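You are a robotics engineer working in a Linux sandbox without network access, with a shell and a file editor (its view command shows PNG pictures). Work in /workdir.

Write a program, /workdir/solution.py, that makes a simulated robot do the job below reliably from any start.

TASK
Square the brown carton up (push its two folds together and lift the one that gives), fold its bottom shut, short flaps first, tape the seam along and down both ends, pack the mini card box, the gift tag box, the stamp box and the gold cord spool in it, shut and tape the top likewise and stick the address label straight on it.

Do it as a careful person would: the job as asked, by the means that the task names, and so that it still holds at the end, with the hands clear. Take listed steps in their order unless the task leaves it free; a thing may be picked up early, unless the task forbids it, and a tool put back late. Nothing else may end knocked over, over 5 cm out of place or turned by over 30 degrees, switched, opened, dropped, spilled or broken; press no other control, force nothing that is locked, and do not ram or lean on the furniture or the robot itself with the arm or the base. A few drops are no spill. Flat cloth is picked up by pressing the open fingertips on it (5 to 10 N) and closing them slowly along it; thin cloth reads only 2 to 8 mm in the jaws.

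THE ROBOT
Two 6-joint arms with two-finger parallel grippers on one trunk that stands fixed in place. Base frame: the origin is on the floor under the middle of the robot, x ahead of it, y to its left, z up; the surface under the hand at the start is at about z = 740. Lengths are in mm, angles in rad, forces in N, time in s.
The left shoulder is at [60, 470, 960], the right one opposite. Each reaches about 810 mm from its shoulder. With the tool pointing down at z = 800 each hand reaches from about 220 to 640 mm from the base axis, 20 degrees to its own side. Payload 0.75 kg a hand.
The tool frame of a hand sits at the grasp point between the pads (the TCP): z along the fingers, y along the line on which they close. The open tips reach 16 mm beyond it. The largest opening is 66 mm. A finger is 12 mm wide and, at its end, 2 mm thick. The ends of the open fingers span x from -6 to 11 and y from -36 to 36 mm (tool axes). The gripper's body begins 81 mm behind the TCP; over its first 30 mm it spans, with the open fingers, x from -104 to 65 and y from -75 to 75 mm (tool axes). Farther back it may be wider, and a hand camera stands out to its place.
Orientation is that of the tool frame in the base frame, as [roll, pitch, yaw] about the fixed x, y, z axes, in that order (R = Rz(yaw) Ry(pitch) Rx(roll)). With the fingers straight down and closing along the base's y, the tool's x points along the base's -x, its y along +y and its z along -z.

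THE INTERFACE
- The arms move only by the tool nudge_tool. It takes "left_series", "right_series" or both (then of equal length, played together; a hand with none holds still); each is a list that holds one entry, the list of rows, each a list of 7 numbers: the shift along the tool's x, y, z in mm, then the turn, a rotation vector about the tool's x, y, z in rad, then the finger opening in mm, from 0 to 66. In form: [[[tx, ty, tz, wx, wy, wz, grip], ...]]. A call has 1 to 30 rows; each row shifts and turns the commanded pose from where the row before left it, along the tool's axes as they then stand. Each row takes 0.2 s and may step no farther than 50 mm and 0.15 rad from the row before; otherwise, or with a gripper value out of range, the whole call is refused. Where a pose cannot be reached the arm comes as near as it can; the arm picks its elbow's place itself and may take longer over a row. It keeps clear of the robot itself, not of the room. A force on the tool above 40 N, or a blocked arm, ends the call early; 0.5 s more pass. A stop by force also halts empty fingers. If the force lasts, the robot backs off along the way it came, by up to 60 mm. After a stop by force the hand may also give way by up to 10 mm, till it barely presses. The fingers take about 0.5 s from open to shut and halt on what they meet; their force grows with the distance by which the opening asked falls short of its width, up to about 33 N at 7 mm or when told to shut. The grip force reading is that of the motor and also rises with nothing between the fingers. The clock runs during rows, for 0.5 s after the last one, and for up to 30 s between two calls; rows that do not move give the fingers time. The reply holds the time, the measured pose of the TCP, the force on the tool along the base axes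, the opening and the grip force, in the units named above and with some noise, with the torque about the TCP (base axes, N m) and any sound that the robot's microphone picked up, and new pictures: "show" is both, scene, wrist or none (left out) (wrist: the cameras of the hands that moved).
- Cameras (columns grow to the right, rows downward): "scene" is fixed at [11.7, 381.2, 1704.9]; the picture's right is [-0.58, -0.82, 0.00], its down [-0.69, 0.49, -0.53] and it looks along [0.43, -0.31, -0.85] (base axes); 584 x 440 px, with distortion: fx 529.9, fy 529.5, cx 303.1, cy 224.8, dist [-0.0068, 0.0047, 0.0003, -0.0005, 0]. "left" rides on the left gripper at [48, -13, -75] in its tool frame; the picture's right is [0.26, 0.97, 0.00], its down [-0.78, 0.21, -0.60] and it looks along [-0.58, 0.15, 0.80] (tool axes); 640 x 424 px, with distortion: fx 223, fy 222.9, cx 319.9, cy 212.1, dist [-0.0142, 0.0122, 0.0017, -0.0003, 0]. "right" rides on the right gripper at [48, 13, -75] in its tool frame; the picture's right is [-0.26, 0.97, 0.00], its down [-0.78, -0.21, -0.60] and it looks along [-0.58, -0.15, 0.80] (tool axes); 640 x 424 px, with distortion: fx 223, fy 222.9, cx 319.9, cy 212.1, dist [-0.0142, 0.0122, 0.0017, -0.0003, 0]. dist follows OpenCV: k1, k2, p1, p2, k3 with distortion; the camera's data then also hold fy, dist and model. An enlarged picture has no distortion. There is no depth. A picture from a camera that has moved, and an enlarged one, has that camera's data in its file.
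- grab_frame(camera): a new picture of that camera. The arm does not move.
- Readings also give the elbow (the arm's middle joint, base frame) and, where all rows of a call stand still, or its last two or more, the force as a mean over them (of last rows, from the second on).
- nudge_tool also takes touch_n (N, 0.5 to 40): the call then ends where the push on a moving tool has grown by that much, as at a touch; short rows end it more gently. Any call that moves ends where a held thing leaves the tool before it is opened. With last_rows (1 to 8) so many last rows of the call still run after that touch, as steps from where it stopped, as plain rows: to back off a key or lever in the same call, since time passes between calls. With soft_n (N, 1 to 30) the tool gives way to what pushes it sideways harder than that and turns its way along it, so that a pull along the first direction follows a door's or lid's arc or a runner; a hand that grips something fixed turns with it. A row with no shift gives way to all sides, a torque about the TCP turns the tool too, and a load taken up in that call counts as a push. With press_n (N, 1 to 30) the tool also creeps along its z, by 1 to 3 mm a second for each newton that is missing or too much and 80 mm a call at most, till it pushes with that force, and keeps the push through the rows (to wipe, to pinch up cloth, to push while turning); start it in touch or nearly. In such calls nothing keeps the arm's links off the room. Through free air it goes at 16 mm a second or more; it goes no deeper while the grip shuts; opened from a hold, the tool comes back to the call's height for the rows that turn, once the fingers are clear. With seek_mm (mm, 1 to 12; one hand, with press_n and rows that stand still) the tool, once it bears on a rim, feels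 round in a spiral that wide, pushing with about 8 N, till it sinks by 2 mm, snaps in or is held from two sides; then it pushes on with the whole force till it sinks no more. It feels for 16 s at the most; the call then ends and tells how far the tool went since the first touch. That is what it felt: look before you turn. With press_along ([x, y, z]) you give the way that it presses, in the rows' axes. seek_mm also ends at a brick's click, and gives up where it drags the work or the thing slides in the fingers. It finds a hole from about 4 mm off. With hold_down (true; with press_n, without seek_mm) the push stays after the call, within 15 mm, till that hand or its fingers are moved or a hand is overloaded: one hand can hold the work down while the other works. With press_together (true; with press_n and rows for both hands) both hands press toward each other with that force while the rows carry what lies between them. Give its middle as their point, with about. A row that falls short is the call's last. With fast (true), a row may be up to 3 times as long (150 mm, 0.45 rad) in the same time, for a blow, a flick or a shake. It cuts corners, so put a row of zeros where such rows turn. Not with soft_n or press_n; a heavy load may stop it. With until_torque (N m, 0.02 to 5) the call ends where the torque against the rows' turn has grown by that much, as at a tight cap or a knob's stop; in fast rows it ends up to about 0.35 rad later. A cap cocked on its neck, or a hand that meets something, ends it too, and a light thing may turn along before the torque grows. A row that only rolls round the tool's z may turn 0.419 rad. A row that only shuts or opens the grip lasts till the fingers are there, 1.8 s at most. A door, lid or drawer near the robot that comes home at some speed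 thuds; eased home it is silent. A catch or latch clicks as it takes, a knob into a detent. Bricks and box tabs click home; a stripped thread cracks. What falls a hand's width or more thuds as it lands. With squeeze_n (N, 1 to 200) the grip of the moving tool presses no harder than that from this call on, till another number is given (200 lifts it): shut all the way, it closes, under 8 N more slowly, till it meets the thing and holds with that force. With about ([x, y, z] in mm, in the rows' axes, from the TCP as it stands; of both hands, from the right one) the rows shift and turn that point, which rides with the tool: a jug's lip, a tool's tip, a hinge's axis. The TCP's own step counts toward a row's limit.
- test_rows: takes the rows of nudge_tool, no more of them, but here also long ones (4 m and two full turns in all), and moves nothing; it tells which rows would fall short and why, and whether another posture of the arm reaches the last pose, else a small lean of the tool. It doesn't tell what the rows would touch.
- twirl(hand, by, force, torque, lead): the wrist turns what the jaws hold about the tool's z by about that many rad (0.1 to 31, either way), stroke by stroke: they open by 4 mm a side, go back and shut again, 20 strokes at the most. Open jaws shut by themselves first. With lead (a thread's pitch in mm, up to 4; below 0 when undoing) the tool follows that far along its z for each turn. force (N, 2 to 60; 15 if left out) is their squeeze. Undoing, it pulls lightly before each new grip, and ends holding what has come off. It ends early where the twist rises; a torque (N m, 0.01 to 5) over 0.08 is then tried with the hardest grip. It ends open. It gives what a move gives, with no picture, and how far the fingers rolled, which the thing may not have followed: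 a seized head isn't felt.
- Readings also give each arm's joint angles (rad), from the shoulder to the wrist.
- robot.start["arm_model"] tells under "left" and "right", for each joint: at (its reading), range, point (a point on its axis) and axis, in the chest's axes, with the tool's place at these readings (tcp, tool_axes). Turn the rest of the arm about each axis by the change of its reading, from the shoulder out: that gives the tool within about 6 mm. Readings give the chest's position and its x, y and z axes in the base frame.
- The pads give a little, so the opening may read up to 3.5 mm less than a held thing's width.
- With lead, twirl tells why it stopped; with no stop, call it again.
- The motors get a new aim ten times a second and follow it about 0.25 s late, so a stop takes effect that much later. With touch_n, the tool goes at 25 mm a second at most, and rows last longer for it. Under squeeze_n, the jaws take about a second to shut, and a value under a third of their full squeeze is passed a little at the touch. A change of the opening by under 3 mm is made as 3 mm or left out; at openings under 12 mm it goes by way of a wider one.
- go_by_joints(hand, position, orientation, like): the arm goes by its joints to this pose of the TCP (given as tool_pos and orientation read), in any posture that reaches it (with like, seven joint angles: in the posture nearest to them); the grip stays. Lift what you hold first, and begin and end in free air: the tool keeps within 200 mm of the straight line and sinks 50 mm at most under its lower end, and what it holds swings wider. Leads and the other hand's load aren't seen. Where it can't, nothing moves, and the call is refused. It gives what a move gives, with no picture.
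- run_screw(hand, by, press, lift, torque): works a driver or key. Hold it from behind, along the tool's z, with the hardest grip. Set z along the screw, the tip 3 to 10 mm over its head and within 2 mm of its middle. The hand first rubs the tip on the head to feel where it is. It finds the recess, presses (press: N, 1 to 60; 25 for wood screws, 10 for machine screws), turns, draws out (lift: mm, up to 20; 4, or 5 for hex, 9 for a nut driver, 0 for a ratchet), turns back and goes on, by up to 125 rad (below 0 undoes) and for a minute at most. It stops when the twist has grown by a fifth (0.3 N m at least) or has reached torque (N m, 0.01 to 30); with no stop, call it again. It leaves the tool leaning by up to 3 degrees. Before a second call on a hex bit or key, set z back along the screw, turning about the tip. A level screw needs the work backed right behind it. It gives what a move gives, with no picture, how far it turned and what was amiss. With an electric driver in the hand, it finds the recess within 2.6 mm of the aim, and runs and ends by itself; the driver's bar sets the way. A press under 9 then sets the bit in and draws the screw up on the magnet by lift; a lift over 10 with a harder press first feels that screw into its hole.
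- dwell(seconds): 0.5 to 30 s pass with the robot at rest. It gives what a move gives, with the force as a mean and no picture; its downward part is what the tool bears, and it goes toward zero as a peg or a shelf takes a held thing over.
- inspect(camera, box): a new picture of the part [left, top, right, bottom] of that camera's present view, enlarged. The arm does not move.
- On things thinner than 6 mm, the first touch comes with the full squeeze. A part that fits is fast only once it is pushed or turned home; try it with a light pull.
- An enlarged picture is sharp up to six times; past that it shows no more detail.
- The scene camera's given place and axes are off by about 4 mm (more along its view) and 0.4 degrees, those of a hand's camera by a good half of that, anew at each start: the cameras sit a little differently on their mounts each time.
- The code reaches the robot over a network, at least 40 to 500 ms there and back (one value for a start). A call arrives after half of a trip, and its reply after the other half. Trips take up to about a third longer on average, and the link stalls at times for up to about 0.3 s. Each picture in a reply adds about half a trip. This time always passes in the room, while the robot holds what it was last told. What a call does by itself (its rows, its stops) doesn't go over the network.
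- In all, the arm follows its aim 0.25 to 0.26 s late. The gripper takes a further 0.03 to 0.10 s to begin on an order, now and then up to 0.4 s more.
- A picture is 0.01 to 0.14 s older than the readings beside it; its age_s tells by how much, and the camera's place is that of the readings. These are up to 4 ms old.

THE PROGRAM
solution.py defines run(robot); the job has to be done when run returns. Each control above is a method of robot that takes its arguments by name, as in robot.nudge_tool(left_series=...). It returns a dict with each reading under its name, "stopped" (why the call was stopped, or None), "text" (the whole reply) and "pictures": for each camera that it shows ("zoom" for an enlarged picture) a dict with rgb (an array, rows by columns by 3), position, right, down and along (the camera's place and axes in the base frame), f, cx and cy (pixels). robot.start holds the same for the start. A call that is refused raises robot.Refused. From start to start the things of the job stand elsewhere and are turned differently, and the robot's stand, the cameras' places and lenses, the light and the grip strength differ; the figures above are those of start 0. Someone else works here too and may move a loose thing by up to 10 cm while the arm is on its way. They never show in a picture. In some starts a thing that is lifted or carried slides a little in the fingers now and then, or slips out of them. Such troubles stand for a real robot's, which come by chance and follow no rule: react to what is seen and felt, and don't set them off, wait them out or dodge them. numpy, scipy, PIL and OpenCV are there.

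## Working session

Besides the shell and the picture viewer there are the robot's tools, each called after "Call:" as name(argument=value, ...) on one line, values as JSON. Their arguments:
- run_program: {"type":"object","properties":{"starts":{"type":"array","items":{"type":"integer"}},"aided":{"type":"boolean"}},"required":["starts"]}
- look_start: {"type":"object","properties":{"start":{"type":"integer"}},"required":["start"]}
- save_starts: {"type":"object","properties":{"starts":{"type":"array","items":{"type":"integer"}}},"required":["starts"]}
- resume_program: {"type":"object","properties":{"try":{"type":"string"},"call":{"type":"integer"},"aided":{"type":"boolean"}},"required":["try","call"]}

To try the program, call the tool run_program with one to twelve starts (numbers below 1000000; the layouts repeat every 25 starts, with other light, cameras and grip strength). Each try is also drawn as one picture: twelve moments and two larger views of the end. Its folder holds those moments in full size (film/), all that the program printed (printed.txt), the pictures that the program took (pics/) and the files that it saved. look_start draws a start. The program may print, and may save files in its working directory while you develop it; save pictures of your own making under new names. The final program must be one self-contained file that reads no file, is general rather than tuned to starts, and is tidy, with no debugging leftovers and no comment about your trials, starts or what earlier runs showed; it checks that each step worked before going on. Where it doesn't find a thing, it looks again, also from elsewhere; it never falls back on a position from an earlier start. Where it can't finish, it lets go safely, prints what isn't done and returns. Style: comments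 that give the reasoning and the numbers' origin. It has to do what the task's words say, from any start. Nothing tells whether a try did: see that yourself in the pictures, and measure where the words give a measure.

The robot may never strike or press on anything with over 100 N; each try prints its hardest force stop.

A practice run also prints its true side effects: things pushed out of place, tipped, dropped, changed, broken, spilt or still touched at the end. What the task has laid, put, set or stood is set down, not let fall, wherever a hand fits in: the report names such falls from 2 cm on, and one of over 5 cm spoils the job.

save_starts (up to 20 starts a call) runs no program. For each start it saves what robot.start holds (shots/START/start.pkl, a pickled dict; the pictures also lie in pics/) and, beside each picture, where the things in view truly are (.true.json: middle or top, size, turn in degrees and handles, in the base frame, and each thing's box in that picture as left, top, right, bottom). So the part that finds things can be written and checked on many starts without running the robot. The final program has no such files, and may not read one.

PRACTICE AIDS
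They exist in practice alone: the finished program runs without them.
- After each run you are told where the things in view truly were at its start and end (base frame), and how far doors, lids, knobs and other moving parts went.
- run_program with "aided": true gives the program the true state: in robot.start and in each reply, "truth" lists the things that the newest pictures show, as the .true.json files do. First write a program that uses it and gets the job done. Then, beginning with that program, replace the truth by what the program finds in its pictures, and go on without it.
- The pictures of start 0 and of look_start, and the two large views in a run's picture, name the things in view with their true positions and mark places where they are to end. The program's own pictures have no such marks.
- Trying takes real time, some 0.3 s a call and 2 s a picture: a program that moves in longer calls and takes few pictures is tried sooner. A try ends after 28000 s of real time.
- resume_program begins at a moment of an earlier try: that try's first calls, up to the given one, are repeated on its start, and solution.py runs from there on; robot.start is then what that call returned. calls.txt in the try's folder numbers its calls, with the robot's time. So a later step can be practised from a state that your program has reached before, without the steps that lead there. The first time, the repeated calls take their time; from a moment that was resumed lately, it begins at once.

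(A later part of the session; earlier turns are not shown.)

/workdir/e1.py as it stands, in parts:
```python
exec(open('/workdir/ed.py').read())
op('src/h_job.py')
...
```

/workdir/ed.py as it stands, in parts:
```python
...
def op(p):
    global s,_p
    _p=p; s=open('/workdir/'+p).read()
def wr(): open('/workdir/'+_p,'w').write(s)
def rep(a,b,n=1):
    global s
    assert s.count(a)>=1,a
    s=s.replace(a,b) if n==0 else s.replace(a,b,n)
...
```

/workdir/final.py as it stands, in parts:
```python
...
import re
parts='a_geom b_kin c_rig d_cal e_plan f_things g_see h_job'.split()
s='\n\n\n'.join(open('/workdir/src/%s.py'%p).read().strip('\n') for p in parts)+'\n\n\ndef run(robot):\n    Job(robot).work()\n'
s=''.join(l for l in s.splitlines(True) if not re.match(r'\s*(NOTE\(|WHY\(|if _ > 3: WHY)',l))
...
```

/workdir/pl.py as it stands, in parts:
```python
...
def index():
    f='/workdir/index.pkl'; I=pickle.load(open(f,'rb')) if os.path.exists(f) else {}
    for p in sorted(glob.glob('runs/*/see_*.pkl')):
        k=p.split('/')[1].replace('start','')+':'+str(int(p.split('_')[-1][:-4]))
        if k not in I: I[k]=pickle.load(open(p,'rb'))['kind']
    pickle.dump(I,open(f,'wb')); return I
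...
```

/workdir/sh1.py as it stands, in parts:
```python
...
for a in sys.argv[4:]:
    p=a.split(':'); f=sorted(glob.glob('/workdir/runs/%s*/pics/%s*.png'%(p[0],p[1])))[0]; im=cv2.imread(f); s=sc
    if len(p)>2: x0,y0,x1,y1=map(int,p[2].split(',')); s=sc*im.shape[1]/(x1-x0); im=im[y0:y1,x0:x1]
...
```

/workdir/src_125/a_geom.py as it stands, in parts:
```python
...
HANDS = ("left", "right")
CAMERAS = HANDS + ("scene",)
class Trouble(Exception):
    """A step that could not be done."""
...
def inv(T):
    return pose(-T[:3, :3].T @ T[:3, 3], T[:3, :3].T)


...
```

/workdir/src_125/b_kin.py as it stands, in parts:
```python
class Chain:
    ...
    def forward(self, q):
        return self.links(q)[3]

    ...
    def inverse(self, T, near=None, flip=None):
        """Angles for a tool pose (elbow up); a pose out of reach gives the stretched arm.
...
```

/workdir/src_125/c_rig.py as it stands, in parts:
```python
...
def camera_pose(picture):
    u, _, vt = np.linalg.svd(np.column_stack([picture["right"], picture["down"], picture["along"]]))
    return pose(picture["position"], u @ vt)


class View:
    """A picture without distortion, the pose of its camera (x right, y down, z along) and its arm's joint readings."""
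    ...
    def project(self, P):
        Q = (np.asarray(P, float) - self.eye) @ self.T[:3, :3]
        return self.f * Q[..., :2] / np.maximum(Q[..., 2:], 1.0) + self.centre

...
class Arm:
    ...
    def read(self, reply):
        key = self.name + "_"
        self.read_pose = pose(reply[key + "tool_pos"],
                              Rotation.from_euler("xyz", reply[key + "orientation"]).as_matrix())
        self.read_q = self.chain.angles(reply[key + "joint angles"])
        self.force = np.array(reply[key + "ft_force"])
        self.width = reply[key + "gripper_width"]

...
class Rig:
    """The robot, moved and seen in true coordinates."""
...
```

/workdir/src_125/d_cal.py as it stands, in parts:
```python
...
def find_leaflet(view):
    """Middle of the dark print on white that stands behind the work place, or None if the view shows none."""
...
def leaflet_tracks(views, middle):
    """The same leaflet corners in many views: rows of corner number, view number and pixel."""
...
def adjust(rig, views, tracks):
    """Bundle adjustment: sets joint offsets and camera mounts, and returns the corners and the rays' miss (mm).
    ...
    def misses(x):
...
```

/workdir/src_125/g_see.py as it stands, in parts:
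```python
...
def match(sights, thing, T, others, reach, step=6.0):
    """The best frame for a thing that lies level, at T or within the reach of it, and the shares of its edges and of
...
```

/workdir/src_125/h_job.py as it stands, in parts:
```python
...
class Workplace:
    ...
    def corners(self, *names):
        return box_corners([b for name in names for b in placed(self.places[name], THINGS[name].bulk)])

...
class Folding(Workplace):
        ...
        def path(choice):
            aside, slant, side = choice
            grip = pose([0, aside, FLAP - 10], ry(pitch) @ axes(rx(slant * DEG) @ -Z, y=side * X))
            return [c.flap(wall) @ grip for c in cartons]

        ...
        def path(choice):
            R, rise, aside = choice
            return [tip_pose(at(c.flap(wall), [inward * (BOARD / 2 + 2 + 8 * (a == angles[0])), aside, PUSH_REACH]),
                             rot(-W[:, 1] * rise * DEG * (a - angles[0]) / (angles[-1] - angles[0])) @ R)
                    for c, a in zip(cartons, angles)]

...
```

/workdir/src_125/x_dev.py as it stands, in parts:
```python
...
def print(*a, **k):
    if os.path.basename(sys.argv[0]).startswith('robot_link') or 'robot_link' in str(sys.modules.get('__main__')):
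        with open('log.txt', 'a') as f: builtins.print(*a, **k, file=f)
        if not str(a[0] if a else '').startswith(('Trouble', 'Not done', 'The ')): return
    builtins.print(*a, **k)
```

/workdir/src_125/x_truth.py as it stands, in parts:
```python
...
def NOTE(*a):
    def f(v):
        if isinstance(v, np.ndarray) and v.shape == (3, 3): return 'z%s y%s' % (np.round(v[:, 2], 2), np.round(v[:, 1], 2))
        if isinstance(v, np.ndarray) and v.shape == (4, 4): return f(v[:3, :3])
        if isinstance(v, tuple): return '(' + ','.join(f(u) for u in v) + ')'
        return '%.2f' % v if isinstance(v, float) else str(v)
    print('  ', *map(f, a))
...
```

```bash
cd /workdir; cat src/d_cal.py; ls runs/125_start333/pics | head -40 | tr '\n' ' '
```

```text
# ---------------------------------------------------------------------------
# Calibration. The joint readings are off by constant angles, and the trunk and every camera sit a little off their
# stated places. The leaflet is rich in corners and stands still, so all cameras look at it, the hands from six
# postures each, and the errors are those that make all rays to the same corner meet. The flat carton serves as a
# second target, which ties the arms to the table's height.
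# ---------------------------------------------------------------------------
LEAFLET_MIDDLE_Z = TABLE + 130      # it leans back about 25 degrees behind the work place
LEAFLET_LEAN = 25 * DEG
# Camera place, row of the picture that sees the leaflet (degrees below its middle) and roll of the view,
# for the left hand; the right one mirrors them. They spread all six joint angles widely.
SURVEY = [((320, 450, 1150), -30, -80), ((250, 430, 1240), 10, -70), ((280, 130, 1070), -30, -10),
          ((420, 210, 1240), -30, 10), ((300, 260, 1190), -30, 70), ((410, 370, 1190), -30, 100)]


def gaze(arm, eye, target, row, roll):
    """Tool pose that puts its camera at `eye` and sees `target` at the given row angle, clear of the fingers."""
    seen = arm.camera[:3, :3] @ unit([-0.03 * arm.chain.side, np.tan(row), 1])
    R = axes(np.asarray(target, float) - eye, x=-Z) @ rz(roll) @ axes(seen, x=X).T
    return pose(eye - R @ arm.camera[:3, 3], R)


def find_leaflet(view):
    """Middle of the dark print on white that stands behind the work place, or None if the view shows none."""
    rgb = view.rgb.astype(np.float32)
    grey = rgb.mean(-1)
    paper = cv2.morphologyEx(rgb, cv2.MORPH_CLOSE, np.ones((5, 5)))
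    white = (paper[..., 2] > 0.68 * paper[..., 0]) & (paper.mean(-1) > np.median(grey))     # wood has less blue
    rows, columns = np.nonzero(white & (grey < 0.85 * paper.mean(-1)))
    P = view.hit(np.c_[columns, rows], LEAFLET_MIDDLE_Z)
    P = P[(P[:, 0] > 600) & (P[:, 0] < 1050) & (np.abs(P[:, 1]) < 400)]     # on the table, beyond the hands' reach
    return np.median(P, 0) if len(P) >= 30 else None


def leaflet_tracks(views, middle):
    """The same leaflet corners in many views: rows of corner number, view number and pixel."""
    u, v = np.meshgrid(np.arange(-330, 330, 0.8), np.arange(-260, 260, 0.8))
    plane = middle - u[..., None] * Y - v[..., None] * np.array([np.sin(LEAFLET_LEAN), 0, np.cos(LEAFLET_LEAN)])
    sift = cv2.SIFT_create(2500, contrastThreshold=0.02)
    maps, flats, keys = [], [], []
    for view in views:
        # Drawn onto the leaflet's rough plane, all views look alike whatever their slant.
        maps.append(view.project(plane).astype(np.float32))
        grey = sample(cv2.cvtColor(view.rgb, cv2.COLOR_RGB2GRAY), maps[-1]).astype(np.float32)
        flats.append(np.clip(grey * 220 / max(np.percentile(grey, 97), 20), 0, 255).astype(np.uint8))
        mask = cv2.erode(view.holds(maps[-1]).astype(np.uint8), np.ones((9, 9))) * (cv2.blur(flats[-1], (21, 21)) > 60)
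        points, codes = sift.detectAndCompute(flats[-1], mask.astype(np.uint8))
        keys.append((np.array([p.pt for p in points], np.float32), codes))

    def link(a, b):
        if min(len(keys[a][0]), len(keys[b][0])) < 20:
            return None, []
        pairs = cv2.BFMatcher().knnMatch(keys[a][1], keys[b][1], k=2)
        clear = [(m.queryIdx, m.trainIdx) for m, n in pairs if m.distance < 0.8 * n.distance]
        i, j = np.array(clear, int).reshape(-1, 2).T
        H, good = cv2.findHomography(keys[a][0][i], keys[b][0][j], cv2.RANSAC, 2.5) if len(i) > 12 else (None, None)
        return (H, keys[a][0][i[good.ravel() > 0]]) if H is not None and good.sum() >= 15 else (None, [])

    def detail(image):
        image = image.astype(np.float32)
        wide = cv2.GaussianBlur(image, (0, 0), 7)
        return np.clip(128 + 200 * (cv2.GaussianBlur(image, (0, 0), 1.0) - wide) / (wide + 25), 0, 255).astype(np.uint8)

    richest = np.argsort([-len(k[0]) * (view.name != "scene") for k, view in zip(keys, views)])[:3]
    links = max(([link(a, b) for b in range(len(views))] for a in richest),
                key=lambda found: sum(np.sqrt(len(p)) for _, p in found) - np.sqrt(max(len(p) for _, p in found)))
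    first = int(np.argmax([len(p) for _, p in links]))
    shared = np.concatenate([p for k, (_, p) in enumerate(links) if k != first and len(p)] or [np.zeros((0, 2))])
    if len(shared) < 60:
        raise Trouble("the cameras found too little in common to calibrate the arms")
    mask = np.zeros(u.shape, np.uint8)
    mask[tuple(shared[:, ::-1].astype(int).T)] = 1
    base = detail(flats[first])
    corners = cv2.goodFeaturesToTrack(base, 160, 0.02, 14, mask=cv2.dilate(mask, np.ones((17, 17))), blockSize=9)
    tracks = []
    for k, (H, _) in enumerate(links):
        if H is None:
            continue
        over = detail(cv2.warpPerspective(flats[k], H, u.shape[::-1], flags=cv2.INTER_LINEAR | cv2.WARP_INVERSE_MAP))
        moved, found, _ = cv2.calcOpticalFlowPyrLK(base, over, corners, None, winSize=(25, 25), maxLevel=1)
        places = sample(maps[k], cv2.perspectiveTransform(moved, H)[:, 0])
        for n, (a, b) in enumerate(zip(corners[:, 0], moved[:, 0])):
            patches = [cv2.getRectSubPix(image, (25, 25), tuple(map(float, p))) for image, p in ((base, a), (over, b))]
            if found[n] and np.linalg.norm(a - b) < 8 and cv2.matchTemplate(*patches, cv2.TM_CCOEFF_NORMED)[0, 0] > 0.8:
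                tracks.append((n, k, *places[n]))
    tracks = np.array(tracks)
    counts = np.bincount(tracks[:, 1].astype(int))[tracks[:, 1].astype(int)]
    # The leaflet repeats its drawings, so a view with only a few corners may have matched the wrong one.
    tracks = tracks[counts > 0.35 * np.median(counts)]
    return tracks[np.bincount(tracks[:, 0].astype(int))[tracks[:, 0].astype(int)] >= 4]


def adjust(rig, views, tracks):
    """Bundle adjustment: sets joint offsets and camera mounts, and returns the corners and the rays' miss (mm).

    tracks has rows of corner number, view number, pixel, the ray's accuracy (mm) and the corner's height, if known.
    """
    _, first, corner = np.unique(tracks[:, 0], return_index=True, return_inverse=True)
    seen_in, accuracy = tracks[:, 1].astype(int), tracks[:, 4]
    heights, known = np.nan_to_num(tracks[first, 5]), np.isfinite(tracks[first, 5])
    local = np.zeros((len(corner), 3))
    for k, view in enumerate(views):
        local[seen_in == k] = view.rays(tracks[seen_in == k, 2:4]) @ view.T[:3, :3]
    stated = camera_pose(rig.lenses["scene"])
    # Expected size of each error: arms, scene camera, the trunk's height and turn, and a little for each single view,
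    # for the arm's flex. A view counts as much as some 20 corners, since its corners err together.
    one_arm = np.r_[np.array([1.5, 1.2, 1.2, 4, 3, 4]) * DEG, [2.0] * 3, [0.25 * DEG] * 3]
    spread = np.r_[one_arm, one_arm, 3, 3, 5, [0.4 * DEG] * 3, 4, 1 * DEG, np.tile([0.06 * DEG] * 3, len(views))]
    weight = np.sqrt(20 / np.maximum(np.bincount(seen_in), 20))[seen_in] / accuracy

    def misses(x):
        x = x * spread
        cameras, trunk = [], pose(x[30] * Z, rz(x[31]))
        for view, wobble in zip(views, x[32:].reshape(-1, 3)):
            if view.name == "scene":
                T = stated @ pose(x[24:27], rot(x[27:30]))
            else:
                arm, e = rig.arms[view.name], x[12 * HANDS.index(view.name):]
                T = trunk @ arm.stated.forward(view.read_q + e[:6]) @ arm.camera @ pose(e[6:9], rot(e[9:12] + wobble))
            cameras.append(T)
        cameras = np.array(cameras)[seen_in]
        d, eye = np.einsum("nij,nj->ni", cameras[:, :3, :3], local), cameras[:, :3, 3]
        across = np.eye(3) - d[:, :, None] * d[:, None, :]
        A, b = known[:, None, None] * np.outer(Z, Z), heights[:, None] * Z
        np.add.at(A, corner, across * trust[:, None, None])
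        np.add.at(b, corner, np.einsum("nij,nj->ni", across, eye) * trust[:, None])
        points = np.linalg.solve(A + 1e-9 * np.eye(3), b[..., None])[..., 0]
        return np.einsum("nij,nj->ni", across, points[corner] - eye), points

    def errors(x):
        miss, points = misses(x)
        return np.r_[(miss * (weight * np.sqrt(trust))[:, None]).ravel(),
                     known * (points[:, 2] - heights) / accuracy[first], x]

    x, trust = np.zeros(len(spread)), np.ones(len(corner))
    for _ in range(4):
        x = least_squares(errors, x, method="lm", max_nfev=5 * len(x)).x
        miss = np.linalg.norm(misses(x)[0], axis=1)
        trust = 1 / (1 + (miss / accuracy / (2.5 * np.median(miss / accuracy))) ** 4)
    points = misses(x)[1]
    NOTE("adjusted", x[:32] @ x[:32], x[32:] @ x[32:], np.round(x[30:32] * [4, 1], 1))
    x = x * spread
    for k, h in enumerate(HANDS):
        arm, e = rig.arms[h], x[12 * k:]
        offset = e[:6] + [x[31], 0, 0, 0, 0, 0]
        arm.aim_q, arm.offset, arm.mount = arm.aim_q + offset - arm.offset, offset, pose(e[6:9], rot(e[9:12]))
        arm.chain.shoulder = rz(x[31]) @ arm.stated.shoulder + x[30] * Z
    rig.scene_pose = stated @ pose(x[24:27], rot(x[27:30]))
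    return points, np.median(miss)


def face(rig, target, eye, row, roll):
    """Turn both hands' cameras to the target, from one of the places of the survey."""
    goals = {}
    for h, arm in rig.arms.items():
        side = arm.chain.side
        T = gaze(arm, np.array(eye) * [1, side, 1], target, row * DEG, side * roll * DEG)
        goals[h] = [arm.chain.inverse(T, flip=False)]
    rig.play(rig.rows_of(**goals))
    rig.call("dwell", seconds=0.6)      # a picture is older than its readings, so the arms must be at rest


def seek_leaflet(rig):
    """The leaflet's middle. An arm may hide it at first; then the hands rise, and all cameras look ahead for it."""
    for name in ("scene",) + CAMERAS:
        middle = find_leaflet(rig.look(name))
        if middle is not None:
            return middle
        face(rig, [900, 0, LEAFLET_MIDDLE_Z], *SURVEY[0])
    raise Trouble("the cameras do not find the leaflet to calibrate on")


def calibrate(rig):
    """Calibrate on the leaflet. Returns a box that covers it, the views and the tracks."""
    rig.anchor(rise=0.05)
    middle = seek_leaflet(rig)
    outline = middle + np.array([[s * 65, t * 220, s * 140] for s in (-1, 1) for t in (-1, 1)])
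    views = []
    for number, place in enumerate(SURVEY):
        face(rig, middle, *place)
        views += [rig.look(name, outline, margin=1.0) for name in (CAMERAS if number in (0, 2) else HANDS)]
    tracks = leaflet_tracks(views, middle)
    tracks = np.c_[tracks, np.tile([0.15, np.nan], (len(tracks), 1))]
    counts = np.bincount(tracks[:, 1].astype(int), minlength=len(views))
    points, miss = adjust(rig, views, tracks)
    NOTE("cal", counts, miss)
    for h in HANDS:
        if sum(n >= 15 for n, view in zip(counts, views) if view.name == h) < 4 or miss > 1.0:
            raise Trouble("the %s arm could not be calibrated" % h)
    middle = np.median(points, 0)
    facing = axes(np.linalg.svd(points - middle, full_matrices=False)[2][2], y=Z)
    return box(pose(middle, facing), [-230, -170, -5], [230, 170, 5]), views, tracks
000_left.json 000_left.png 000_right.json 000_right.png 000_scene.json 000_scene.png 003_scene.json 003_scene.png 007_zoom.json 007_zoom.png 008_zoom.json 008_zoom.png 009_zoom.json 009_zoom.png 013_zoom.json 013_zoom.png 014_zoom.json 014_zoom.png 018_zoom.json 018_zoom.png 019_zoom.json 019_zoom.png 020_zoom.json 020_zoom.png 024_zoom.json 024_zoom.png 025_zoom.json 025_zoom.png 029_zoom.json 029_zoom.png 030_zoom.json 030_zoom.png 034_zoom.json 034_zoom.png 035_zoom.json 035_zoom.png 040_scene.json 040_scene.png 045_zoom.json 045_zoom.png 
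```

View /workdir/runs/125_start333/film.png

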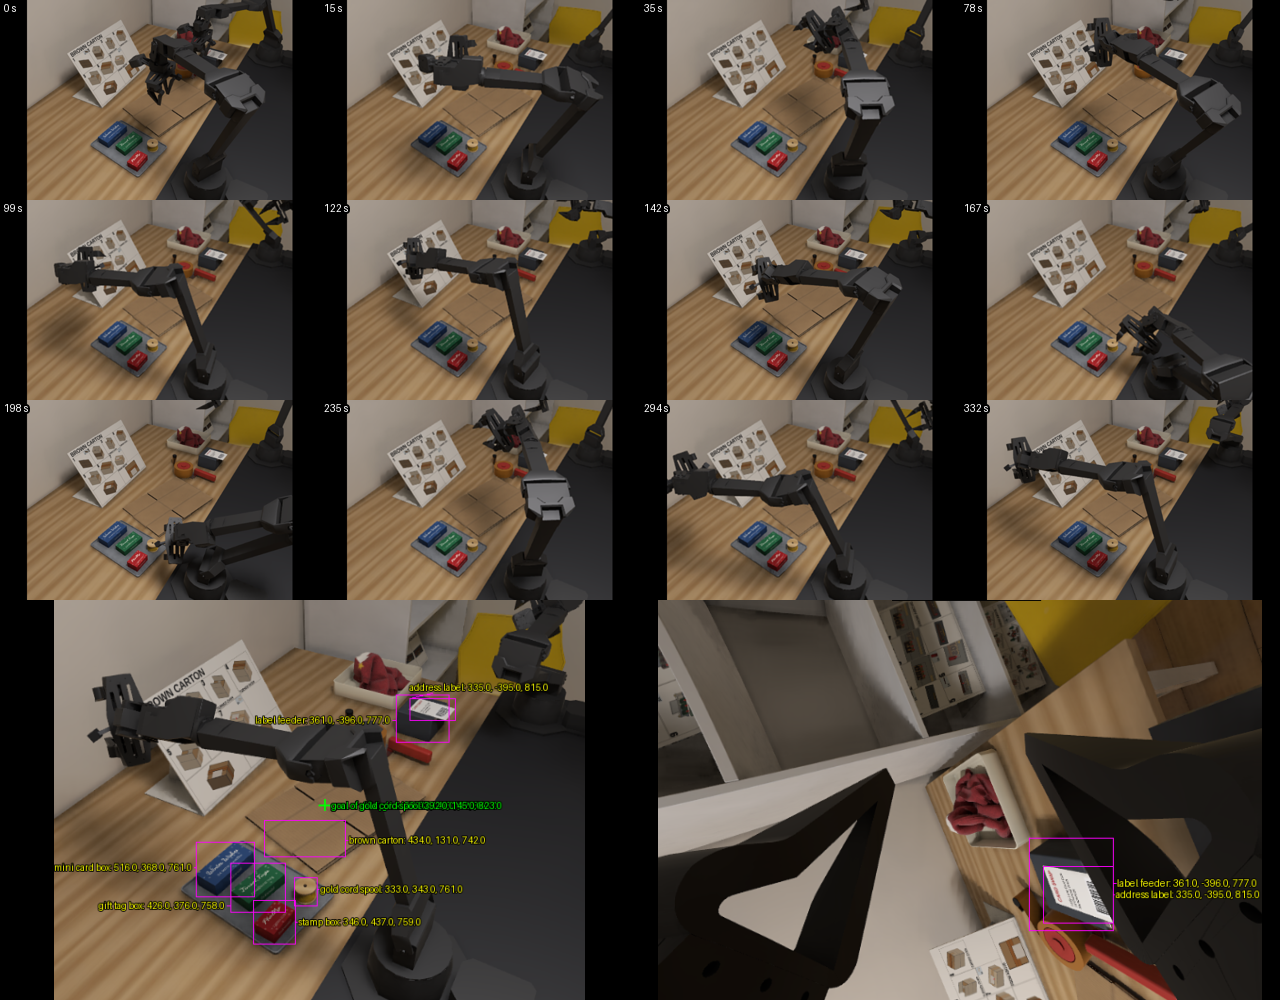

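```bash
cd /workdir && R=runs/125_start333/pics; python3 mont.py v/b.png 5 0.4 $R/003_scene.png $(for n in 007 008 009 013 014 018 019 020 024 025 029 030 034 035; do echo $R/${n}_zoom.png; done); cat $R/007_zoom.json | head -c 700; echo; sed -n 1,158p src/c_rig.py
```

```text
{"position": [319.6, 449.1, 1149.3], "right": [-0.3327, 0.1514, -0.9308], "down": [0.1242, 0.9854, 0.1159], "along": [0.9348, -0.0771, -0.3466], "f": 621.3, "cx": 326.5, "cy": 573.3, "age_s": 0.047}

# ---------------------------------------------------------------------------
# Pictures and motion.
# ---------------------------------------------------------------------------
TABLE = 740.0           # the table's height, the time of a row and the widest opening, as the robot's manual gives them
ROW_S = 0.2
OPEN = 66.0
JOINT_SPEED = 1.2       # rad/s in straight moves; a nearly straight wrist would else whip round
# Fitted to commanded and read joint angles: how far the soft joints give under the arm's own weight and yield to other
# torque (rad per N m), and by how much their friction leaves them behind the command.
JOINT_GIVE = np.array([0.13, 0.13, 0.12, 0.9, 0.7, 2.0]) * DEG
JOINT_YIELD = np.array([0.75, 0.28, 0.25, 0.9, 0.7, 2.5]) * DEG
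JOINT_DRAG = np.array([0.27, 0.6, 0.48, 0.12, 0.13, 0.28]) * DEG


def camera_pose(picture):
    u, _, vt = np.linalg.svd(np.column_stack([picture["right"], picture["down"], picture["along"]]))
    return pose(picture["position"], u @ vt)


class View:
    """A picture without distortion, the pose of its camera (x right, y down, z along) and its arm's joint readings."""

    def __init__(self, picture, T, name, read_q=None):
        self.T, self.name, self.read_q = T, name, read_q
        self.f = float(picture["f"])
        self.centre = np.array([picture["cx"], picture["cy"]]) - 0.5        # counted from the pixels' middles
        self.rgb = np.ascontiguousarray(picture["rgb"])
        if picture.get("dist") is not None:
            K = np.array([[self.f, 0, self.centre[0]], [0, picture["fy"], self.centre[1]], [0, 0, 1]])
            even = K.copy()
            even[1, 1] = self.f
            maps = cv2.initUndistortRectifyMap(K, np.array(picture["dist"], float), None, even,
                                               self.rgb.shape[1::-1], cv2.CV_32FC1)
            self.rgb = cv2.remap(self.rgb, *maps, cv2.INTER_CUBIC, borderMode=cv2.BORDER_REPLICATE)
        self.size = np.array(self.rgb.shape[1::-1])

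    @property
    def eye(self):
        return self.T[:3, 3]

    def project(self, P):
        Q = (np.asarray(P, float) - self.eye) @ self.T[:3, :3]
        return self.f * Q[..., :2] / np.maximum(Q[..., 2:], 1.0) + self.centre

    def rays(self, uv):
        xy = (np.asarray(uv, float) - self.centre) / self.f
        d = np.concatenate([xy, np.ones_like(xy[..., :1])], -1) @ self.T[:3, :3].T
        return d / np.linalg.norm(d, axis=-1, keepdims=True)

    def hit(self, uv, height):
        """Where the rays of these pixels cross a level plane."""
        d = self.rays(uv)
        return self.eye + d * ((height - self.eye[2]) / np.minimum(d[..., 2:], -1e-3))

    def holds(self, uv, margin=2):
        return ((uv >= margin) & (uv <= self.size - 1 - margin)).all(-1)


def sample(image, uv):
    """Values of an image at pixel places of any array shape."""
    flat = np.clip(uv, -9, 9999).astype(np.float32).reshape(-1, 2)
    n = len(flat)
    grid = np.concatenate([flat, np.zeros((512 - n % 512, 2), np.float32)]).reshape(-1, 512, 2)
    values = cv2.remap(image, grid, None, cv2.INTER_LINEAR)
    return values.reshape(-1, *image.shape[2:])[:n].reshape(uv.shape[:-1] + image.shape[2:])


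class Arm:
    """What is known of one arm. `aim` is where the tool should truly be, `command` what the robot holds."""

    def __init__(self, name, start):
        self.name = name
        self.stated = Chain(start["arm_model"][name], np.array(start["chest position"]))
        self.chain = copy.copy(self.stated)     # with the shoulder where it truly is
        self.offset = np.zeros(6)       # true minus read joint angles, from the calibration
        self.mount = np.eye(4)          # the camera's true pose in its stated pose
        self.load = None                # mass (kg) and middle (tool frame) of what the hand holds
        self.carried = None             # balls that cover it
        self.grip = OPEN
        self.read(start)
        self.resume()

    def read(self, reply):
        key = self.name + "_"
        self.read_pose = pose(reply[key + "tool_pos"],
                              Rotation.from_euler("xyz", reply[key + "orientation"]).as_matrix())
        self.read_q = self.chain.angles(reply[key + "joint angles"])
        self.force = np.array(reply[key + "ft_force"])
        self.width = reply[key + "gripper_width"]

    def resume(self):
        """Go on from where the arm stands, as the robot does after a stop."""
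        self.aim_q = self.q
        self.command = self.read_pose
        self.drag = np.zeros(6)
        self.bias = np.zeros(6)

    @property
    def q(self):
        return self.read_q + self.offset

    @property
    def now(self):
        return self.chain.forward(self.q)

    @property
    def aim(self):
        return self.chain.forward(self.aim_q)

    @property
    def flipped(self):
        """Whether the wrist is bent backward."""
        return self.aim_q[4] < 0

    def solve(self, T):
        """Angles for a tool pose, with the wrist bent the way that it is now."""
        return self.chain.inverse(T, flip=self.flipped)

    def leg(self, A, B):
        """Distance, angle and the largest turn of a joint between two tool poses."""
        return (*gap(A, B), np.abs(wrap(self.solve(A) - self.solve(B))).max())

    def order(self, q):
        """The pose to command so that the joints truly come to q, in spite of sag and friction."""
        self.drag = np.clip(self.drag + 4 * (q - self.aim_q), -JOINT_DRAG, JOINT_DRAG)
        self.bias = self.bias * np.exp(-np.abs(q - self.aim_q).max())
        self.aim_q = q
        own = self.chain.weight(q)
        sag = JOINT_GIVE * own + JOINT_YIELD * (self.chain.weight(q, self.load) - own)
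        return self.stated.forward(q - self.offset - sag + self.drag + self.bias)

    def pressing(self, T, force, point=(0, 0, 16)):
        """The aim that leaves the tool at T while this point of it pushes with the force (N, base frame)."""
        q = self.solve(T)
        torque = self.chain.jacobian(q).T @ np.r_[force, np.cross(T[:3, :3] @ point, force)] / 1000
        return self.chain.forward(q + JOINT_YIELD * torque)

    def row(self, q):
        """The next row toward these angles, kept just within the limits of 50 mm and 0.15 rad."""
        step = inv(self.command) @ self.order(q)
        shift, turn = step[:3, 3], rotvec(step[:3, :3])
        cut = min(1.0, 49.0 / (np.linalg.norm(shift) + 1e-9), 0.147 / (np.linalg.norm(turn) + 1e-9))
        shift, turn = np.round(shift * cut, 1), np.round(turn * cut, 3)
        self.command = self.command @ pose(shift, rot(turn))
        return shift.tolist() + turn.tolist() + [float(self.grip)]


class Rig:
    """The robot, moved and seen in true coordinates."""

    def __init__(self, robot):
        self.robot = robot
        self.arms = {h: Arm(h, robot.start) for h in HANDS}
        self.left, self.right = self.arms["left"], self.arms["right"]
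        self.lenses = {c: {k: v for k, v in p.items() if k != "rgb"} | {"size": p["rgb"].shape[1::-1]}
                       for c, p in robot.start["pictures"].items()}
        self.scene_pose = camera_pose(self.lenses["scene"])
```

View /workdir/v/b.png

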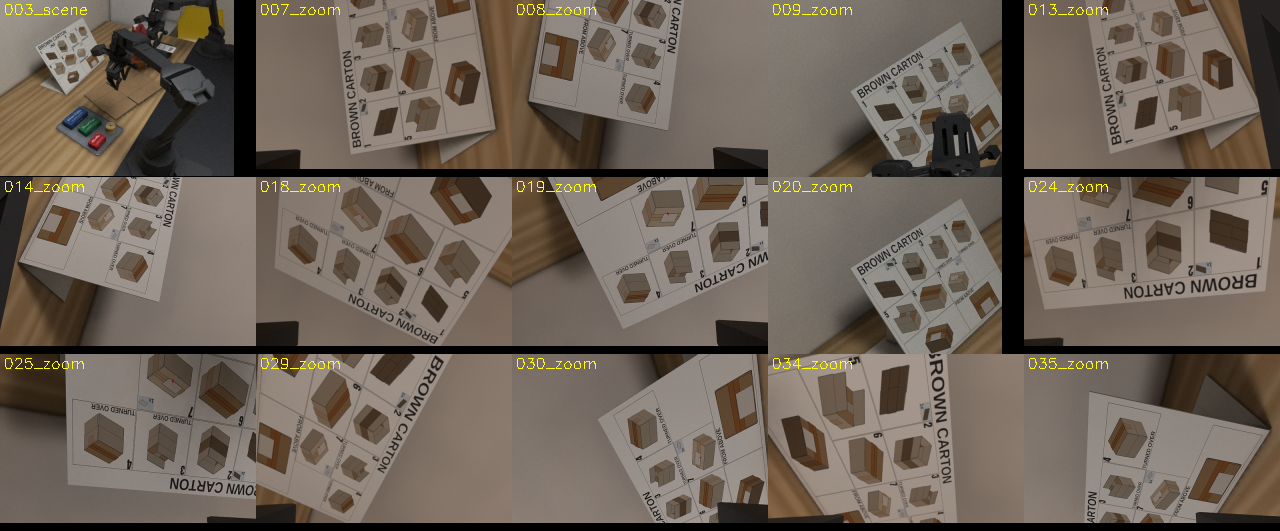

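```bash
cd /workdir && ls shots | head -3 && cat > recal.py <<'EOF'
"""Replay the leaflet calibration from a run's saved pictures."""
import sys, glob, json, pickle, os, re, time
import numpy as np, cv2
from PIL import Image
def load():
    g = {'NOTE': lambda *a: NOTES.append(a), 'DEBUG': lambda *a: None}
    for f in 'a_geom b_kin c_rig d_cal'.split(): exec(compile(open('/workdir/src/%s.py' % f).read(), f, 'exec'), g)
    return g
NOTES = []
G = load(); globals().update({k: v for k, v in G.items() if not k.startswith('__')})
START = pickle.load(open(sorted(glob.glob('/workdir/shots/*/start.pkl'))[0], 'rb'))
class Bot: start = START
def picture(path):
    d = json.load(open(path[:-3] + 'json')); d['rgb'] = np.array(Image.open(path).convert('RGB')); return d
def views_of(run, skip=0):
    rig = Rig(Bot); P = '/workdir/runs/%s/pics/' % run
    rig.lenses['scene'] = picture(P + '000_scene.png'); rig.scene_pose = camera_pose(rig.lenses['scene'])
    files = sorted(glob.glob(P + '*.png'), key=lambda f: int(os.path.basename(f).split('_')[0]))
    zooms = [f for f in files if 'zoom' in f][skip * 14:skip * 14 + 14]
    before = files[files.index(zooms[0]) - 1]
    p = picture(before); middle = find_leaflet(View(p, camera_pose(p), 'x'))
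    names = [n for k in range(6) for n in (CAMERAS if k in (0, 2) else HANDS)]; views = []
    for n, f in zip(names, zooms):
        p = picture(f); T = camera_pose(p); q = None
        if n != 'scene':
            a = rig.arms[n]; q = a.stated.inverse(T @ inv(a.camera), flip=False)
        views.append(View(p, T, n, q))
    return rig, views, middle
def one(run):
    rig, views, middle = views_of(run); t = time.time(); NOTES.clear()
    tracks = leaflet_tracks(views, middle)
    tracks = np.c_[tracks, np.tile([0.15, np.nan], (len(tracks), 1))]
    counts = np.bincount(tracks[:, 1].astype(int), minlength=len(views))
    points, miss = adjust(rig, views, tracks)
    n = [a for a in NOTES if a[0] == 'adjusted'][-1]
    print(run, 'mid', np.round(middle[:2]), np.round(np.median(points, 0)), 'n', ' '.join(map(str, counts)), 'miss %.2f x2 %.0f %.0f' % (np.median(miss), n[1], n[2]), '%.0fs' % (time.time() - t), flush=True)
    return rig, views, tracks, points
if __name__ == '__main__':
    np.set_printoptions(suppress=True, linewidth=200, precision=2)
    for pat in sys.argv[1:]:
        for d in sorted(glob.glob('/workdir/runs/%s*' % pat)): one(os.path.basename(d))
EOF
OMP_NUM_THREADS=1 python3 recal.py 125_start333 125_start33[0-2] 117_start308 109_start258
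```

```text
0
1
10
125_start333 mid [937. -11.] [772.  70. 915.] n 144 93 119 143 106 135 102 141 105 98 120 99 132 81 miss 0.06 x2 10 50 25s
125_start330 mid [839. -36.] [846. -10. 903.] n 131 128 130 131 129 130 128 103 113 122 115 122 128 115 miss 0.06 x2 12 16 6s
125_start331 mid [926. 123.] [892. 150. 910.] n 140 143 124 144 143 136 143 124 133 133 144 143 127 142 miss 0.07 x2 21 6 5s
125_start332 mid [908.  80.] [910.  86. 909.] n 137 134 134 137 137 128 137 136 133 126 137 124 130 134 miss 0.05 x2 22 3 6s
117_start308 mid [905.   7.] [770.  73. 915.] n 156 114 145 155 127 142 111 153 117 116 129 121 141 100 miss 0.05 x2 15 43 20s
109_start258 mid [846.  49.] [768.  57. 914.] n 142 159 156 145 158 138 136 156 132 139 149 145 138 153 miss 0.06 x2 16 30 6s
```

```bash
cd /workdir && cat > /tmp/c1.py <<'EOF'
import sys; sys.path.insert(0, '/workdir')
from recal import *
np.set_printoptions(suppress=True, linewidth=200, precision=2)
import scipy.optimize as so
def spy(f, x, **k):
    r = so.least_squares(f, x, **k); print('  nfev', r.nfev, 'cost %.0f' % r.cost, 'x2 %.0f %.0f' % (r.x[:32] @ r.x[:32], r.x[32:] @ r.x[32:]), 'wob', np.round(np.linalg.norm(r.x[32:].reshape(-1, 3), axis=1), 1)); return r
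G['least_squares'] = spy
for run in ('125_start333', '117_start308', '125_start332'):
    rig, views, tracks, points = one(run)
    _, corner = np.unique(tracks[:, 0], return_inverse=True); out = []
    for k, v in enumerate(views):
        s = tracks[:, 1] == k
        T = rig.scene_pose if v.name == 'scene' else rig.arms[v.name].chain.forward(v.read_q + rig.arms[v.name].offset) @ rig.arms[v.name].camera @ rig.arms[v.name].mount
        v.T = T; e = np.linalg.norm(v.project(points[corner[s]]) - tracks[s, 2:4], axis=1); out.append('%.1f/%.0f' % (np.median(e), e.max()))
    print('  px', *out)
EOF
OMP_NUM_THREADS=1 python3 /tmp/c1.py; sed -n 33,42p runs/125_start333/calls.txt
```

```text
  nfev 149 cost 1470678 x2 65938 377666 wob [ 82.4  77.    0.  268.1 224.6 169.5 142.3   0.  359.8  45.4  66.6 194.9 115.2  80.2]
  nfev 38 cost 416889 x2 42133 130873 wob [ 74.8  69.7   0.  173.  125.8  93.4  44.1   0.  182.7  77.5  28.5 119.9  79.9  55.2]
  nfev 25 cost 135748 x2 11216 33277 wob [67.5 59.9  0.  74.4 73.9 42.8 29.1  0.  80.9 15.6 27.7 27.5 45.8 32.2]
  nfev 11 cost 281 x2 10 50 wob [2.5 3.  0.  3.1 1.8 2.2 1.3 0.  1.4 1.2 1.6 2.5 1.3 1.1]
125_start333 mid [937. -11.] [772.  70. 915.] n 144 93 119 143 106 135 102 141 105 98 120 99 132 81 miss 0.06 x2 10 50 25s
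  px 1.2/401 1.7/422 0.0/330 2.1/394 1.4/354 1.3/545 0.4/757 0.0/330 1.1/806 1.2/775 0.7/510 1.2/757 1.0/1 0.8/677
  nfev 125 cost 1162767 x2 44484 382693 wob [116.2 124.1   0.  236.9 251.4 154.8 173.8   0.  325.9 178.7  58.8  28.9 119.9 153.3]
  nfev 22 cost 72488 x2 1867 9438 wob [25.4  6.8  0.  38.5 36.7 28.8 19.6  0.  50.9 36.4 17.3  8.3 17.4 11. ]
  nfev 9 cost 117 x2 14 49 wob [2.8 3.  0.  2.3 2.  2.2 1.5 0.  0.5 1.6 2.2 2.4 1.2 1. ]
  nfev 4 cost 50 x2 15 43 wob [2.4 2.9 0.  2.5 1.8 2.  1.5 0.  0.6 1.4 2.  2.2 1.1 1. ]
117_start308 mid [905.   7.] [770.  73. 915.] n 156 114 145 155 127 142 111 153 117 116 129 121 141 100 miss 0.05 x2 15 43 20s
  px 1.1/2 1.7/328 0.0/0 1.3/2 1.3/2 0.8/4 0.5/685 0.0/0 0.5/434 1.2/4 1.1/2 0.9/661 0.9/1 0.7/545
  nfev 10 cost 298 x2 22 4 wob [0.3 0.5 0.  0.7 1.  0.5 0.6 0.  0.2 1.1 0.5 0.5 0.5 0.4]
  nfev 4 cost 36 x2 22 3 wob [0.2 0.4 0.  0.6 0.8 0.5 0.5 0.  0.1 0.9 0.4 0.4 0.4 0.5]
  nfev 3 cost 35 x2 22 3 wob [0.2 0.5 0.  0.6 0.8 0.5 0.4 0.  0.1 0.9 0.4 0.4 0.4 0.5]
  nfev 3 cost 34 x2 22 3 wob [0.2 0.5 0.  0.6 0.8 0.5 0.4 0.  0.1 0.9 0.4 0.4 0.4 0.5]
125_start332 mid [908.  80.] [910.  86. 909.] n 137 134 134 137 137 128 137 136 133 126 137 124 130 134 miss 0.05 x2 22 3 6s
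  px 0.1/0 0.2/1 0.1/0 0.4/1 0.5/1 0.1/0 0.3/0 0.1/0 0.1/1 0.7/10 0.2/0 0.3/12 0.3/1 0.2/0
33 78.4 s grab_frame
34 85.6 s nudge_tool
35 86.9 s nudge_tool
36 88.4 s dwell
37 88.8 s inspect
38 89.5 s inspect
39 90.1 s inspect
40 92.5 s nudge_tool
41 93.7 s go_by_joints
42 94.8 s go_by_joints
```

```bash
cd /workdir && cat > /tmp/c2.py <<'EOF'
import sys; sys.path.insert(0, '/workdir')
from recal import *
np.set_printoptions(suppress=True, linewidth=200, precision=1)
rig, views, middle = views_of('125_start333')
seen = []; old = G['sample']
def spy(im, uv):
    r = old(im, uv)
    if uv.ndim == 2: seen.append((uv, r))
    return r
G['sample'] = spy
tracks = leaflet_tracks(views, middle)
for n, k, u, v in tracks:
    uv = seen[int(k)][0][int(n)]
    if (uv < 1).any() or (uv > [823, 648]).any(): print(int(n), int(k), uv, np.array([u, v]))
EOF
OMP_NUM_THREADS=1 python3 /tmp/c2.py | head -14
cat > /tmp/c3.py <<'EOF'
import sys; sys.path.insert(0, '/workdir')
from recal import *
np.set_printoptions(suppress=True, linewidth=200, precision=0)
done = set()
for d in sorted(glob.glob('/workdir/runs/1[12]*_start3*')):
    run = os.path.basename(d); lay = int(run[9:]) % 25
    if lay in done or not os.path.exists(d + '/pics/003_scene.png'): continue
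    done.add(lay); p = picture(d + '/pics/003_scene.png'); v = View(p, camera_pose(p), 'scene')
    print(lay, run, v.eye, find_leaflet(v))
EOF
python3 /tmp/c3.py | sort -n
```

```text
1 1 [-28.3 239. ] [0. 0.]
4 1 [-57.6 243.6] [0. 0.]
7 1 [-88.4 424.4] [0. 0.]
87 1 [-14.7 537.4] [0. 0.]
102 1 [-55.9 448.8] [0. 0.]
143 1 [ -3.9 478.8] [0. 0.]
4 4 [-16.5 243.2] [0. 0.]
7 4 [-43.6 417.9] [0. 0.]
102 4 [-12.1 441.9] [0. 0.]
1 6 [-44.1 192.8] [0. 0.]
4 6 [-77.3 197.8] [0. 0.]
7 6 [-96.6 390.7] [0. 0.]
87 6 [ -3.  508.2] [0. 0.]
102 6 [-57.3 415.9] [0. 0.]
0 117_start300 [   60. -1049.  1587.] [872.  98. 870.]
1 117_start301 [ 245.  604. 1635.] [833.  58. 870.]
2 117_start302 [ 469.  595. 1574.] [ 879. -153.  870.]
3 117_start303 [ 494. -673. 1619.] [973. 121. 870.]
4 117_start304 [-345.  765. 1690.] [842.  41. 870.]
5 117_start305 [ 368. -835. 1480.] [916.  73. 870.]
6 117_start306 [ 559.  817. 1555.] [937. 102. 870.]
7 117_start307 [ 271. -831. 1874.] [944. 134. 870.]
8 117_start308 [ -36.  918. 1725.] [905.   7. 870.]
9 117_start309 [-324.  870. 2141.] [887. -35. 870.]
10 119_start310 [ 362.  672. 1460.] [916. -45. 870.]
11 119_start311 [ 337. -778. 1584.] [923. -34. 870.]
12 119_start312 [ 460.  729. 1354.] [884. -71. 870.]
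13 119_start313 [ -58. 1096. 1558.] [864.  84. 870.]
14 119_start314 [ 289. -769. 1566.] [904.  -9. 870.]
15 119_start315 [ 449.  759. 1652.] [933.  96. 870.]
16 119_start316 [ 364. -715. 1650.] [932. -24. 870.]
17 119_start317 [ 364.  625. 1726.] [923.  90. 870.]
18 119_start318 [  28.  938. 1758.] [898.  71. 870.]
19 119_start319 [ 448.  798. 1532.] [926.  81. 870.]
20 119_start320 [ 236. -819. 1505.] [851.  33. 870.]
21 119_start321 [  20.  350. 1690.] [880.   4. 870.]
22 120_start322 [ 332. -634. 1620.] [927. 157. 870.]
23 120_start323 [   8.  902. 1774.] [918.  50. 870.]
24 120_start324 [ 439. -628. 1585.] [916. 134. 870.]
```

```bash
cd /workdir && cat > /tmp/e.py <<'EOF'
exec(open('/workdir/ed.py').read())
op('src/d_cal.py')
rep('''            if found[n] and np.linalg.norm(a - b) < 8 and cv2.matchTemplate(*patches, cv2.TM_CCOEFF_NORMED)[0, 0] > 0.8:
''', '''            # Outside the view the patch is blank, which would pass for a perfect match.
            alike = patches[1].std() > 2 and cv2.matchTemplate(*patches, cv2.TM_CCOEFF_NORMED)[0, 0] > 0.8
            if alike and found[n] and np.linalg.norm(a - b) < 8:
''')
rep('''sets joint offsets and camera mounts, and returns the corners and the rays' miss (mm).''', '''sets joint offsets and camera mounts, and returns the corners.''')
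rep('''    for _ in range(4):
        x = least_squares(errors, x, method="lm", max_nfev=5 * len(x)).x
        miss = np.linalg.norm(misses(x)[0], axis=1)
        trust = 1 / (1 + (miss / accuracy / (2.5 * np.median(miss / accuracy))) ** 4)
    points = misses(x)[1]
    NOTE("adjusted", x[:32] @ x[:32], x[32:] @ x[32:], np.round(x[30:32] * [4, 1], 1))
''', '''    for scale in (1.0, accuracy, accuracy, accuracy):       # before the first fit, all rays are as far off
        miss = np.linalg.norm(misses(x)[0], axis=1) / scale
        trust = 1 / (1 + (miss / (2.5 * np.median(miss))) ** 4)
        x = least_squares(errors, x, method="lm", max_nfev=5 * len(x)).x
    miss, points = misses(x)
    NOTE("adjusted", x[:32] @ x[:32], x[32:] @ x[32:], np.round(x[30:32] * [4, 1], 1), np.abs(x).max(), np.median(np.linalg.norm(miss, axis=1)))
    # Wrong offsets would send the arms astray, so errors of many times their expected size are not taken over.
    if np.median(np.linalg.norm(miss, axis=1)) > 1 or np.abs(x).max() > 10:
        raise Trouble("the views do not agree on the arms' errors")
''')
rep('''    return points, np.median(miss)
''', '''    return points
''')
rep('''    points, miss = adjust(rig, views, tracks)
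    NOTE("cal", counts, miss)
    for h in HANDS:
        if sum(n >= 15 for n, view in zip(counts, views) if view.name == h) < 4 or miss > 1.0:
            raise Trouble("the %s arm could not be calibrated" % h)
''', '''    NOTE("cal", counts)
    for h in HANDS:
        if sum(n >= 15 for n, view in zip(counts, views) if view.name == h) < 4:
            raise Trouble("the %s hand has seen too little of the leaflet" % h)
    points = adjust(rig, views, tracks)
''')
wr()
EOF
python3 /tmp/e.py; python3 - <<'EOF'
s = open('/workdir/recal.py').read()
s = s.replace("    points, miss = adjust(rig, views, tracks)\n", "    points = adjust(rig, views, tracks)\n    if isinstance(points, tuple): points = points[0]\n")
s = s.replace("'miss %.2f x2 %.0f %.0f' % (np.median(miss), n[1], n[2])", "'miss %.2f x2 %.0f %.0f max %.1f' % (n[-1], n[1], n[2], n[-2])")
s = s.replace("one(os.path.basename(d))", "\n            try: one(os.path.basename(d))\n            except Exception as e: print(d, 'FAILED', repr(e), flush=True)").replace(": \n", ":\n")
open('/workdir/recal.py', 'w').write(s)
EOF
export OMP_NUM_THREADS=1 OPENBLAS_NUM_THREADS=1; (python3 recal.py 125_ 119_ 109_ 103_ 101_ > cal_a.log &  python3 recal.py 110_ 117_ 120_ 104_ 102_ > cal_b.log; wait); cat cal_a.log cal_b.log | wc -l; grep FAILED cal_?.log; cat cal_a.log cal_b.log | sed 's/mid.* n //' | awk '{m=999; for(i=2;i<=15;i++) if (i!=4 && i!=9 && $i<m) m=$i; print $0, "minhand", m}' > cal.log; echo lowest counts; sort -k25,25n cal.log | head -8; echo worst x; sort -k22,22nr cal.log | head -6; grep "333\|308\|258" cal.log
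```

```text
98
lowest counts
109_start255 70 142 138 85 142 132 140 138 122 109 142 109 106 129 miss 0.06 x2 20 26 max 2.3 5s minhand 70
125_start333 144 85 119 143 100 135 97 141 99 94 118 95 132 72 miss 0.05 x2 9 45 max 2.6 6s minhand 72
110_start270 86 148 146 103 148 90 133 146 106 104 117 118 79 139 miss 0.05 x2 16 40 max 2.5 6s minhand 79
117_start305 80 150 148 88 150 138 150 148 120 117 150 119 117 139 miss 0.06 x2 20 16 max 2.1 6s minhand 80
104_start238 116 107 120 121 106 107 118 120 98 114 86 121 99 111 miss 0.06 x2 20 19 max 2.5 7s minhand 86
125_start338 152 92 145 152 94 130 136 145 104 142 105 145 136 89 miss 0.07 x2 14 17 max 2.3 6s minhand 89
117_start308 156 110 145 155 125 142 106 153 112 115 129 116 141 90 miss 0.05 x2 15 43 max 2.8 8s minhand 90
117_start303 91 125 124 99 126 121 131 124 112 126 133 129 112 123 miss 0.06 x2 22 12 max 2.2 6s minhand 91
worst x
110_start273 119 151 147 133 150 129 143 147 133 138 133 144 123 146 miss 0.07 x2 30 115 max 4.6 6s minhand 119
120_start323 142 158 156 149 156 140 149 156 138 146 153 150 149 153 miss 0.07 x2 19 123 max 4.4 8s minhand 138
103_start223 148 159 159 157 158 147 141 159 144 149 155 152 142 153 miss 0.08 x2 22 118 max 4.3 7s minhand 141
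125_start329 158 126 101 157 128 140 147 148 116 146 116 149 140 110 miss 0.07 x2 28 104 max 4.2 8s minhand 110
109_start254 132 150 150 137 150 118 141 150 113 131 136 136 129 130 miss 0.06 x2 23 101 max 4.1 7s minhand 113
109_start261 147 156 156 152 156 152 156 156 150 150 155 150 150 148 miss 0.06 x2 24 9 max 4.0 7s minhand 147
125_start333 144 85 119 143 100 135 97 141 99 94 118 95 132 72 miss 0.05 x2 9 45 max 2.6 6s minhand 72
109_start258 142 159 156 145 158 136 134 156 128 139 149 145 138 153 miss 0.06 x2 16 30 max 2.6 8s minhand 128
117_start308 156 110 145 155 125 142 106 153 112 115 129 116 141 90 miss 0.05 x2 15 43 max 2.8 8s minhand 90
```

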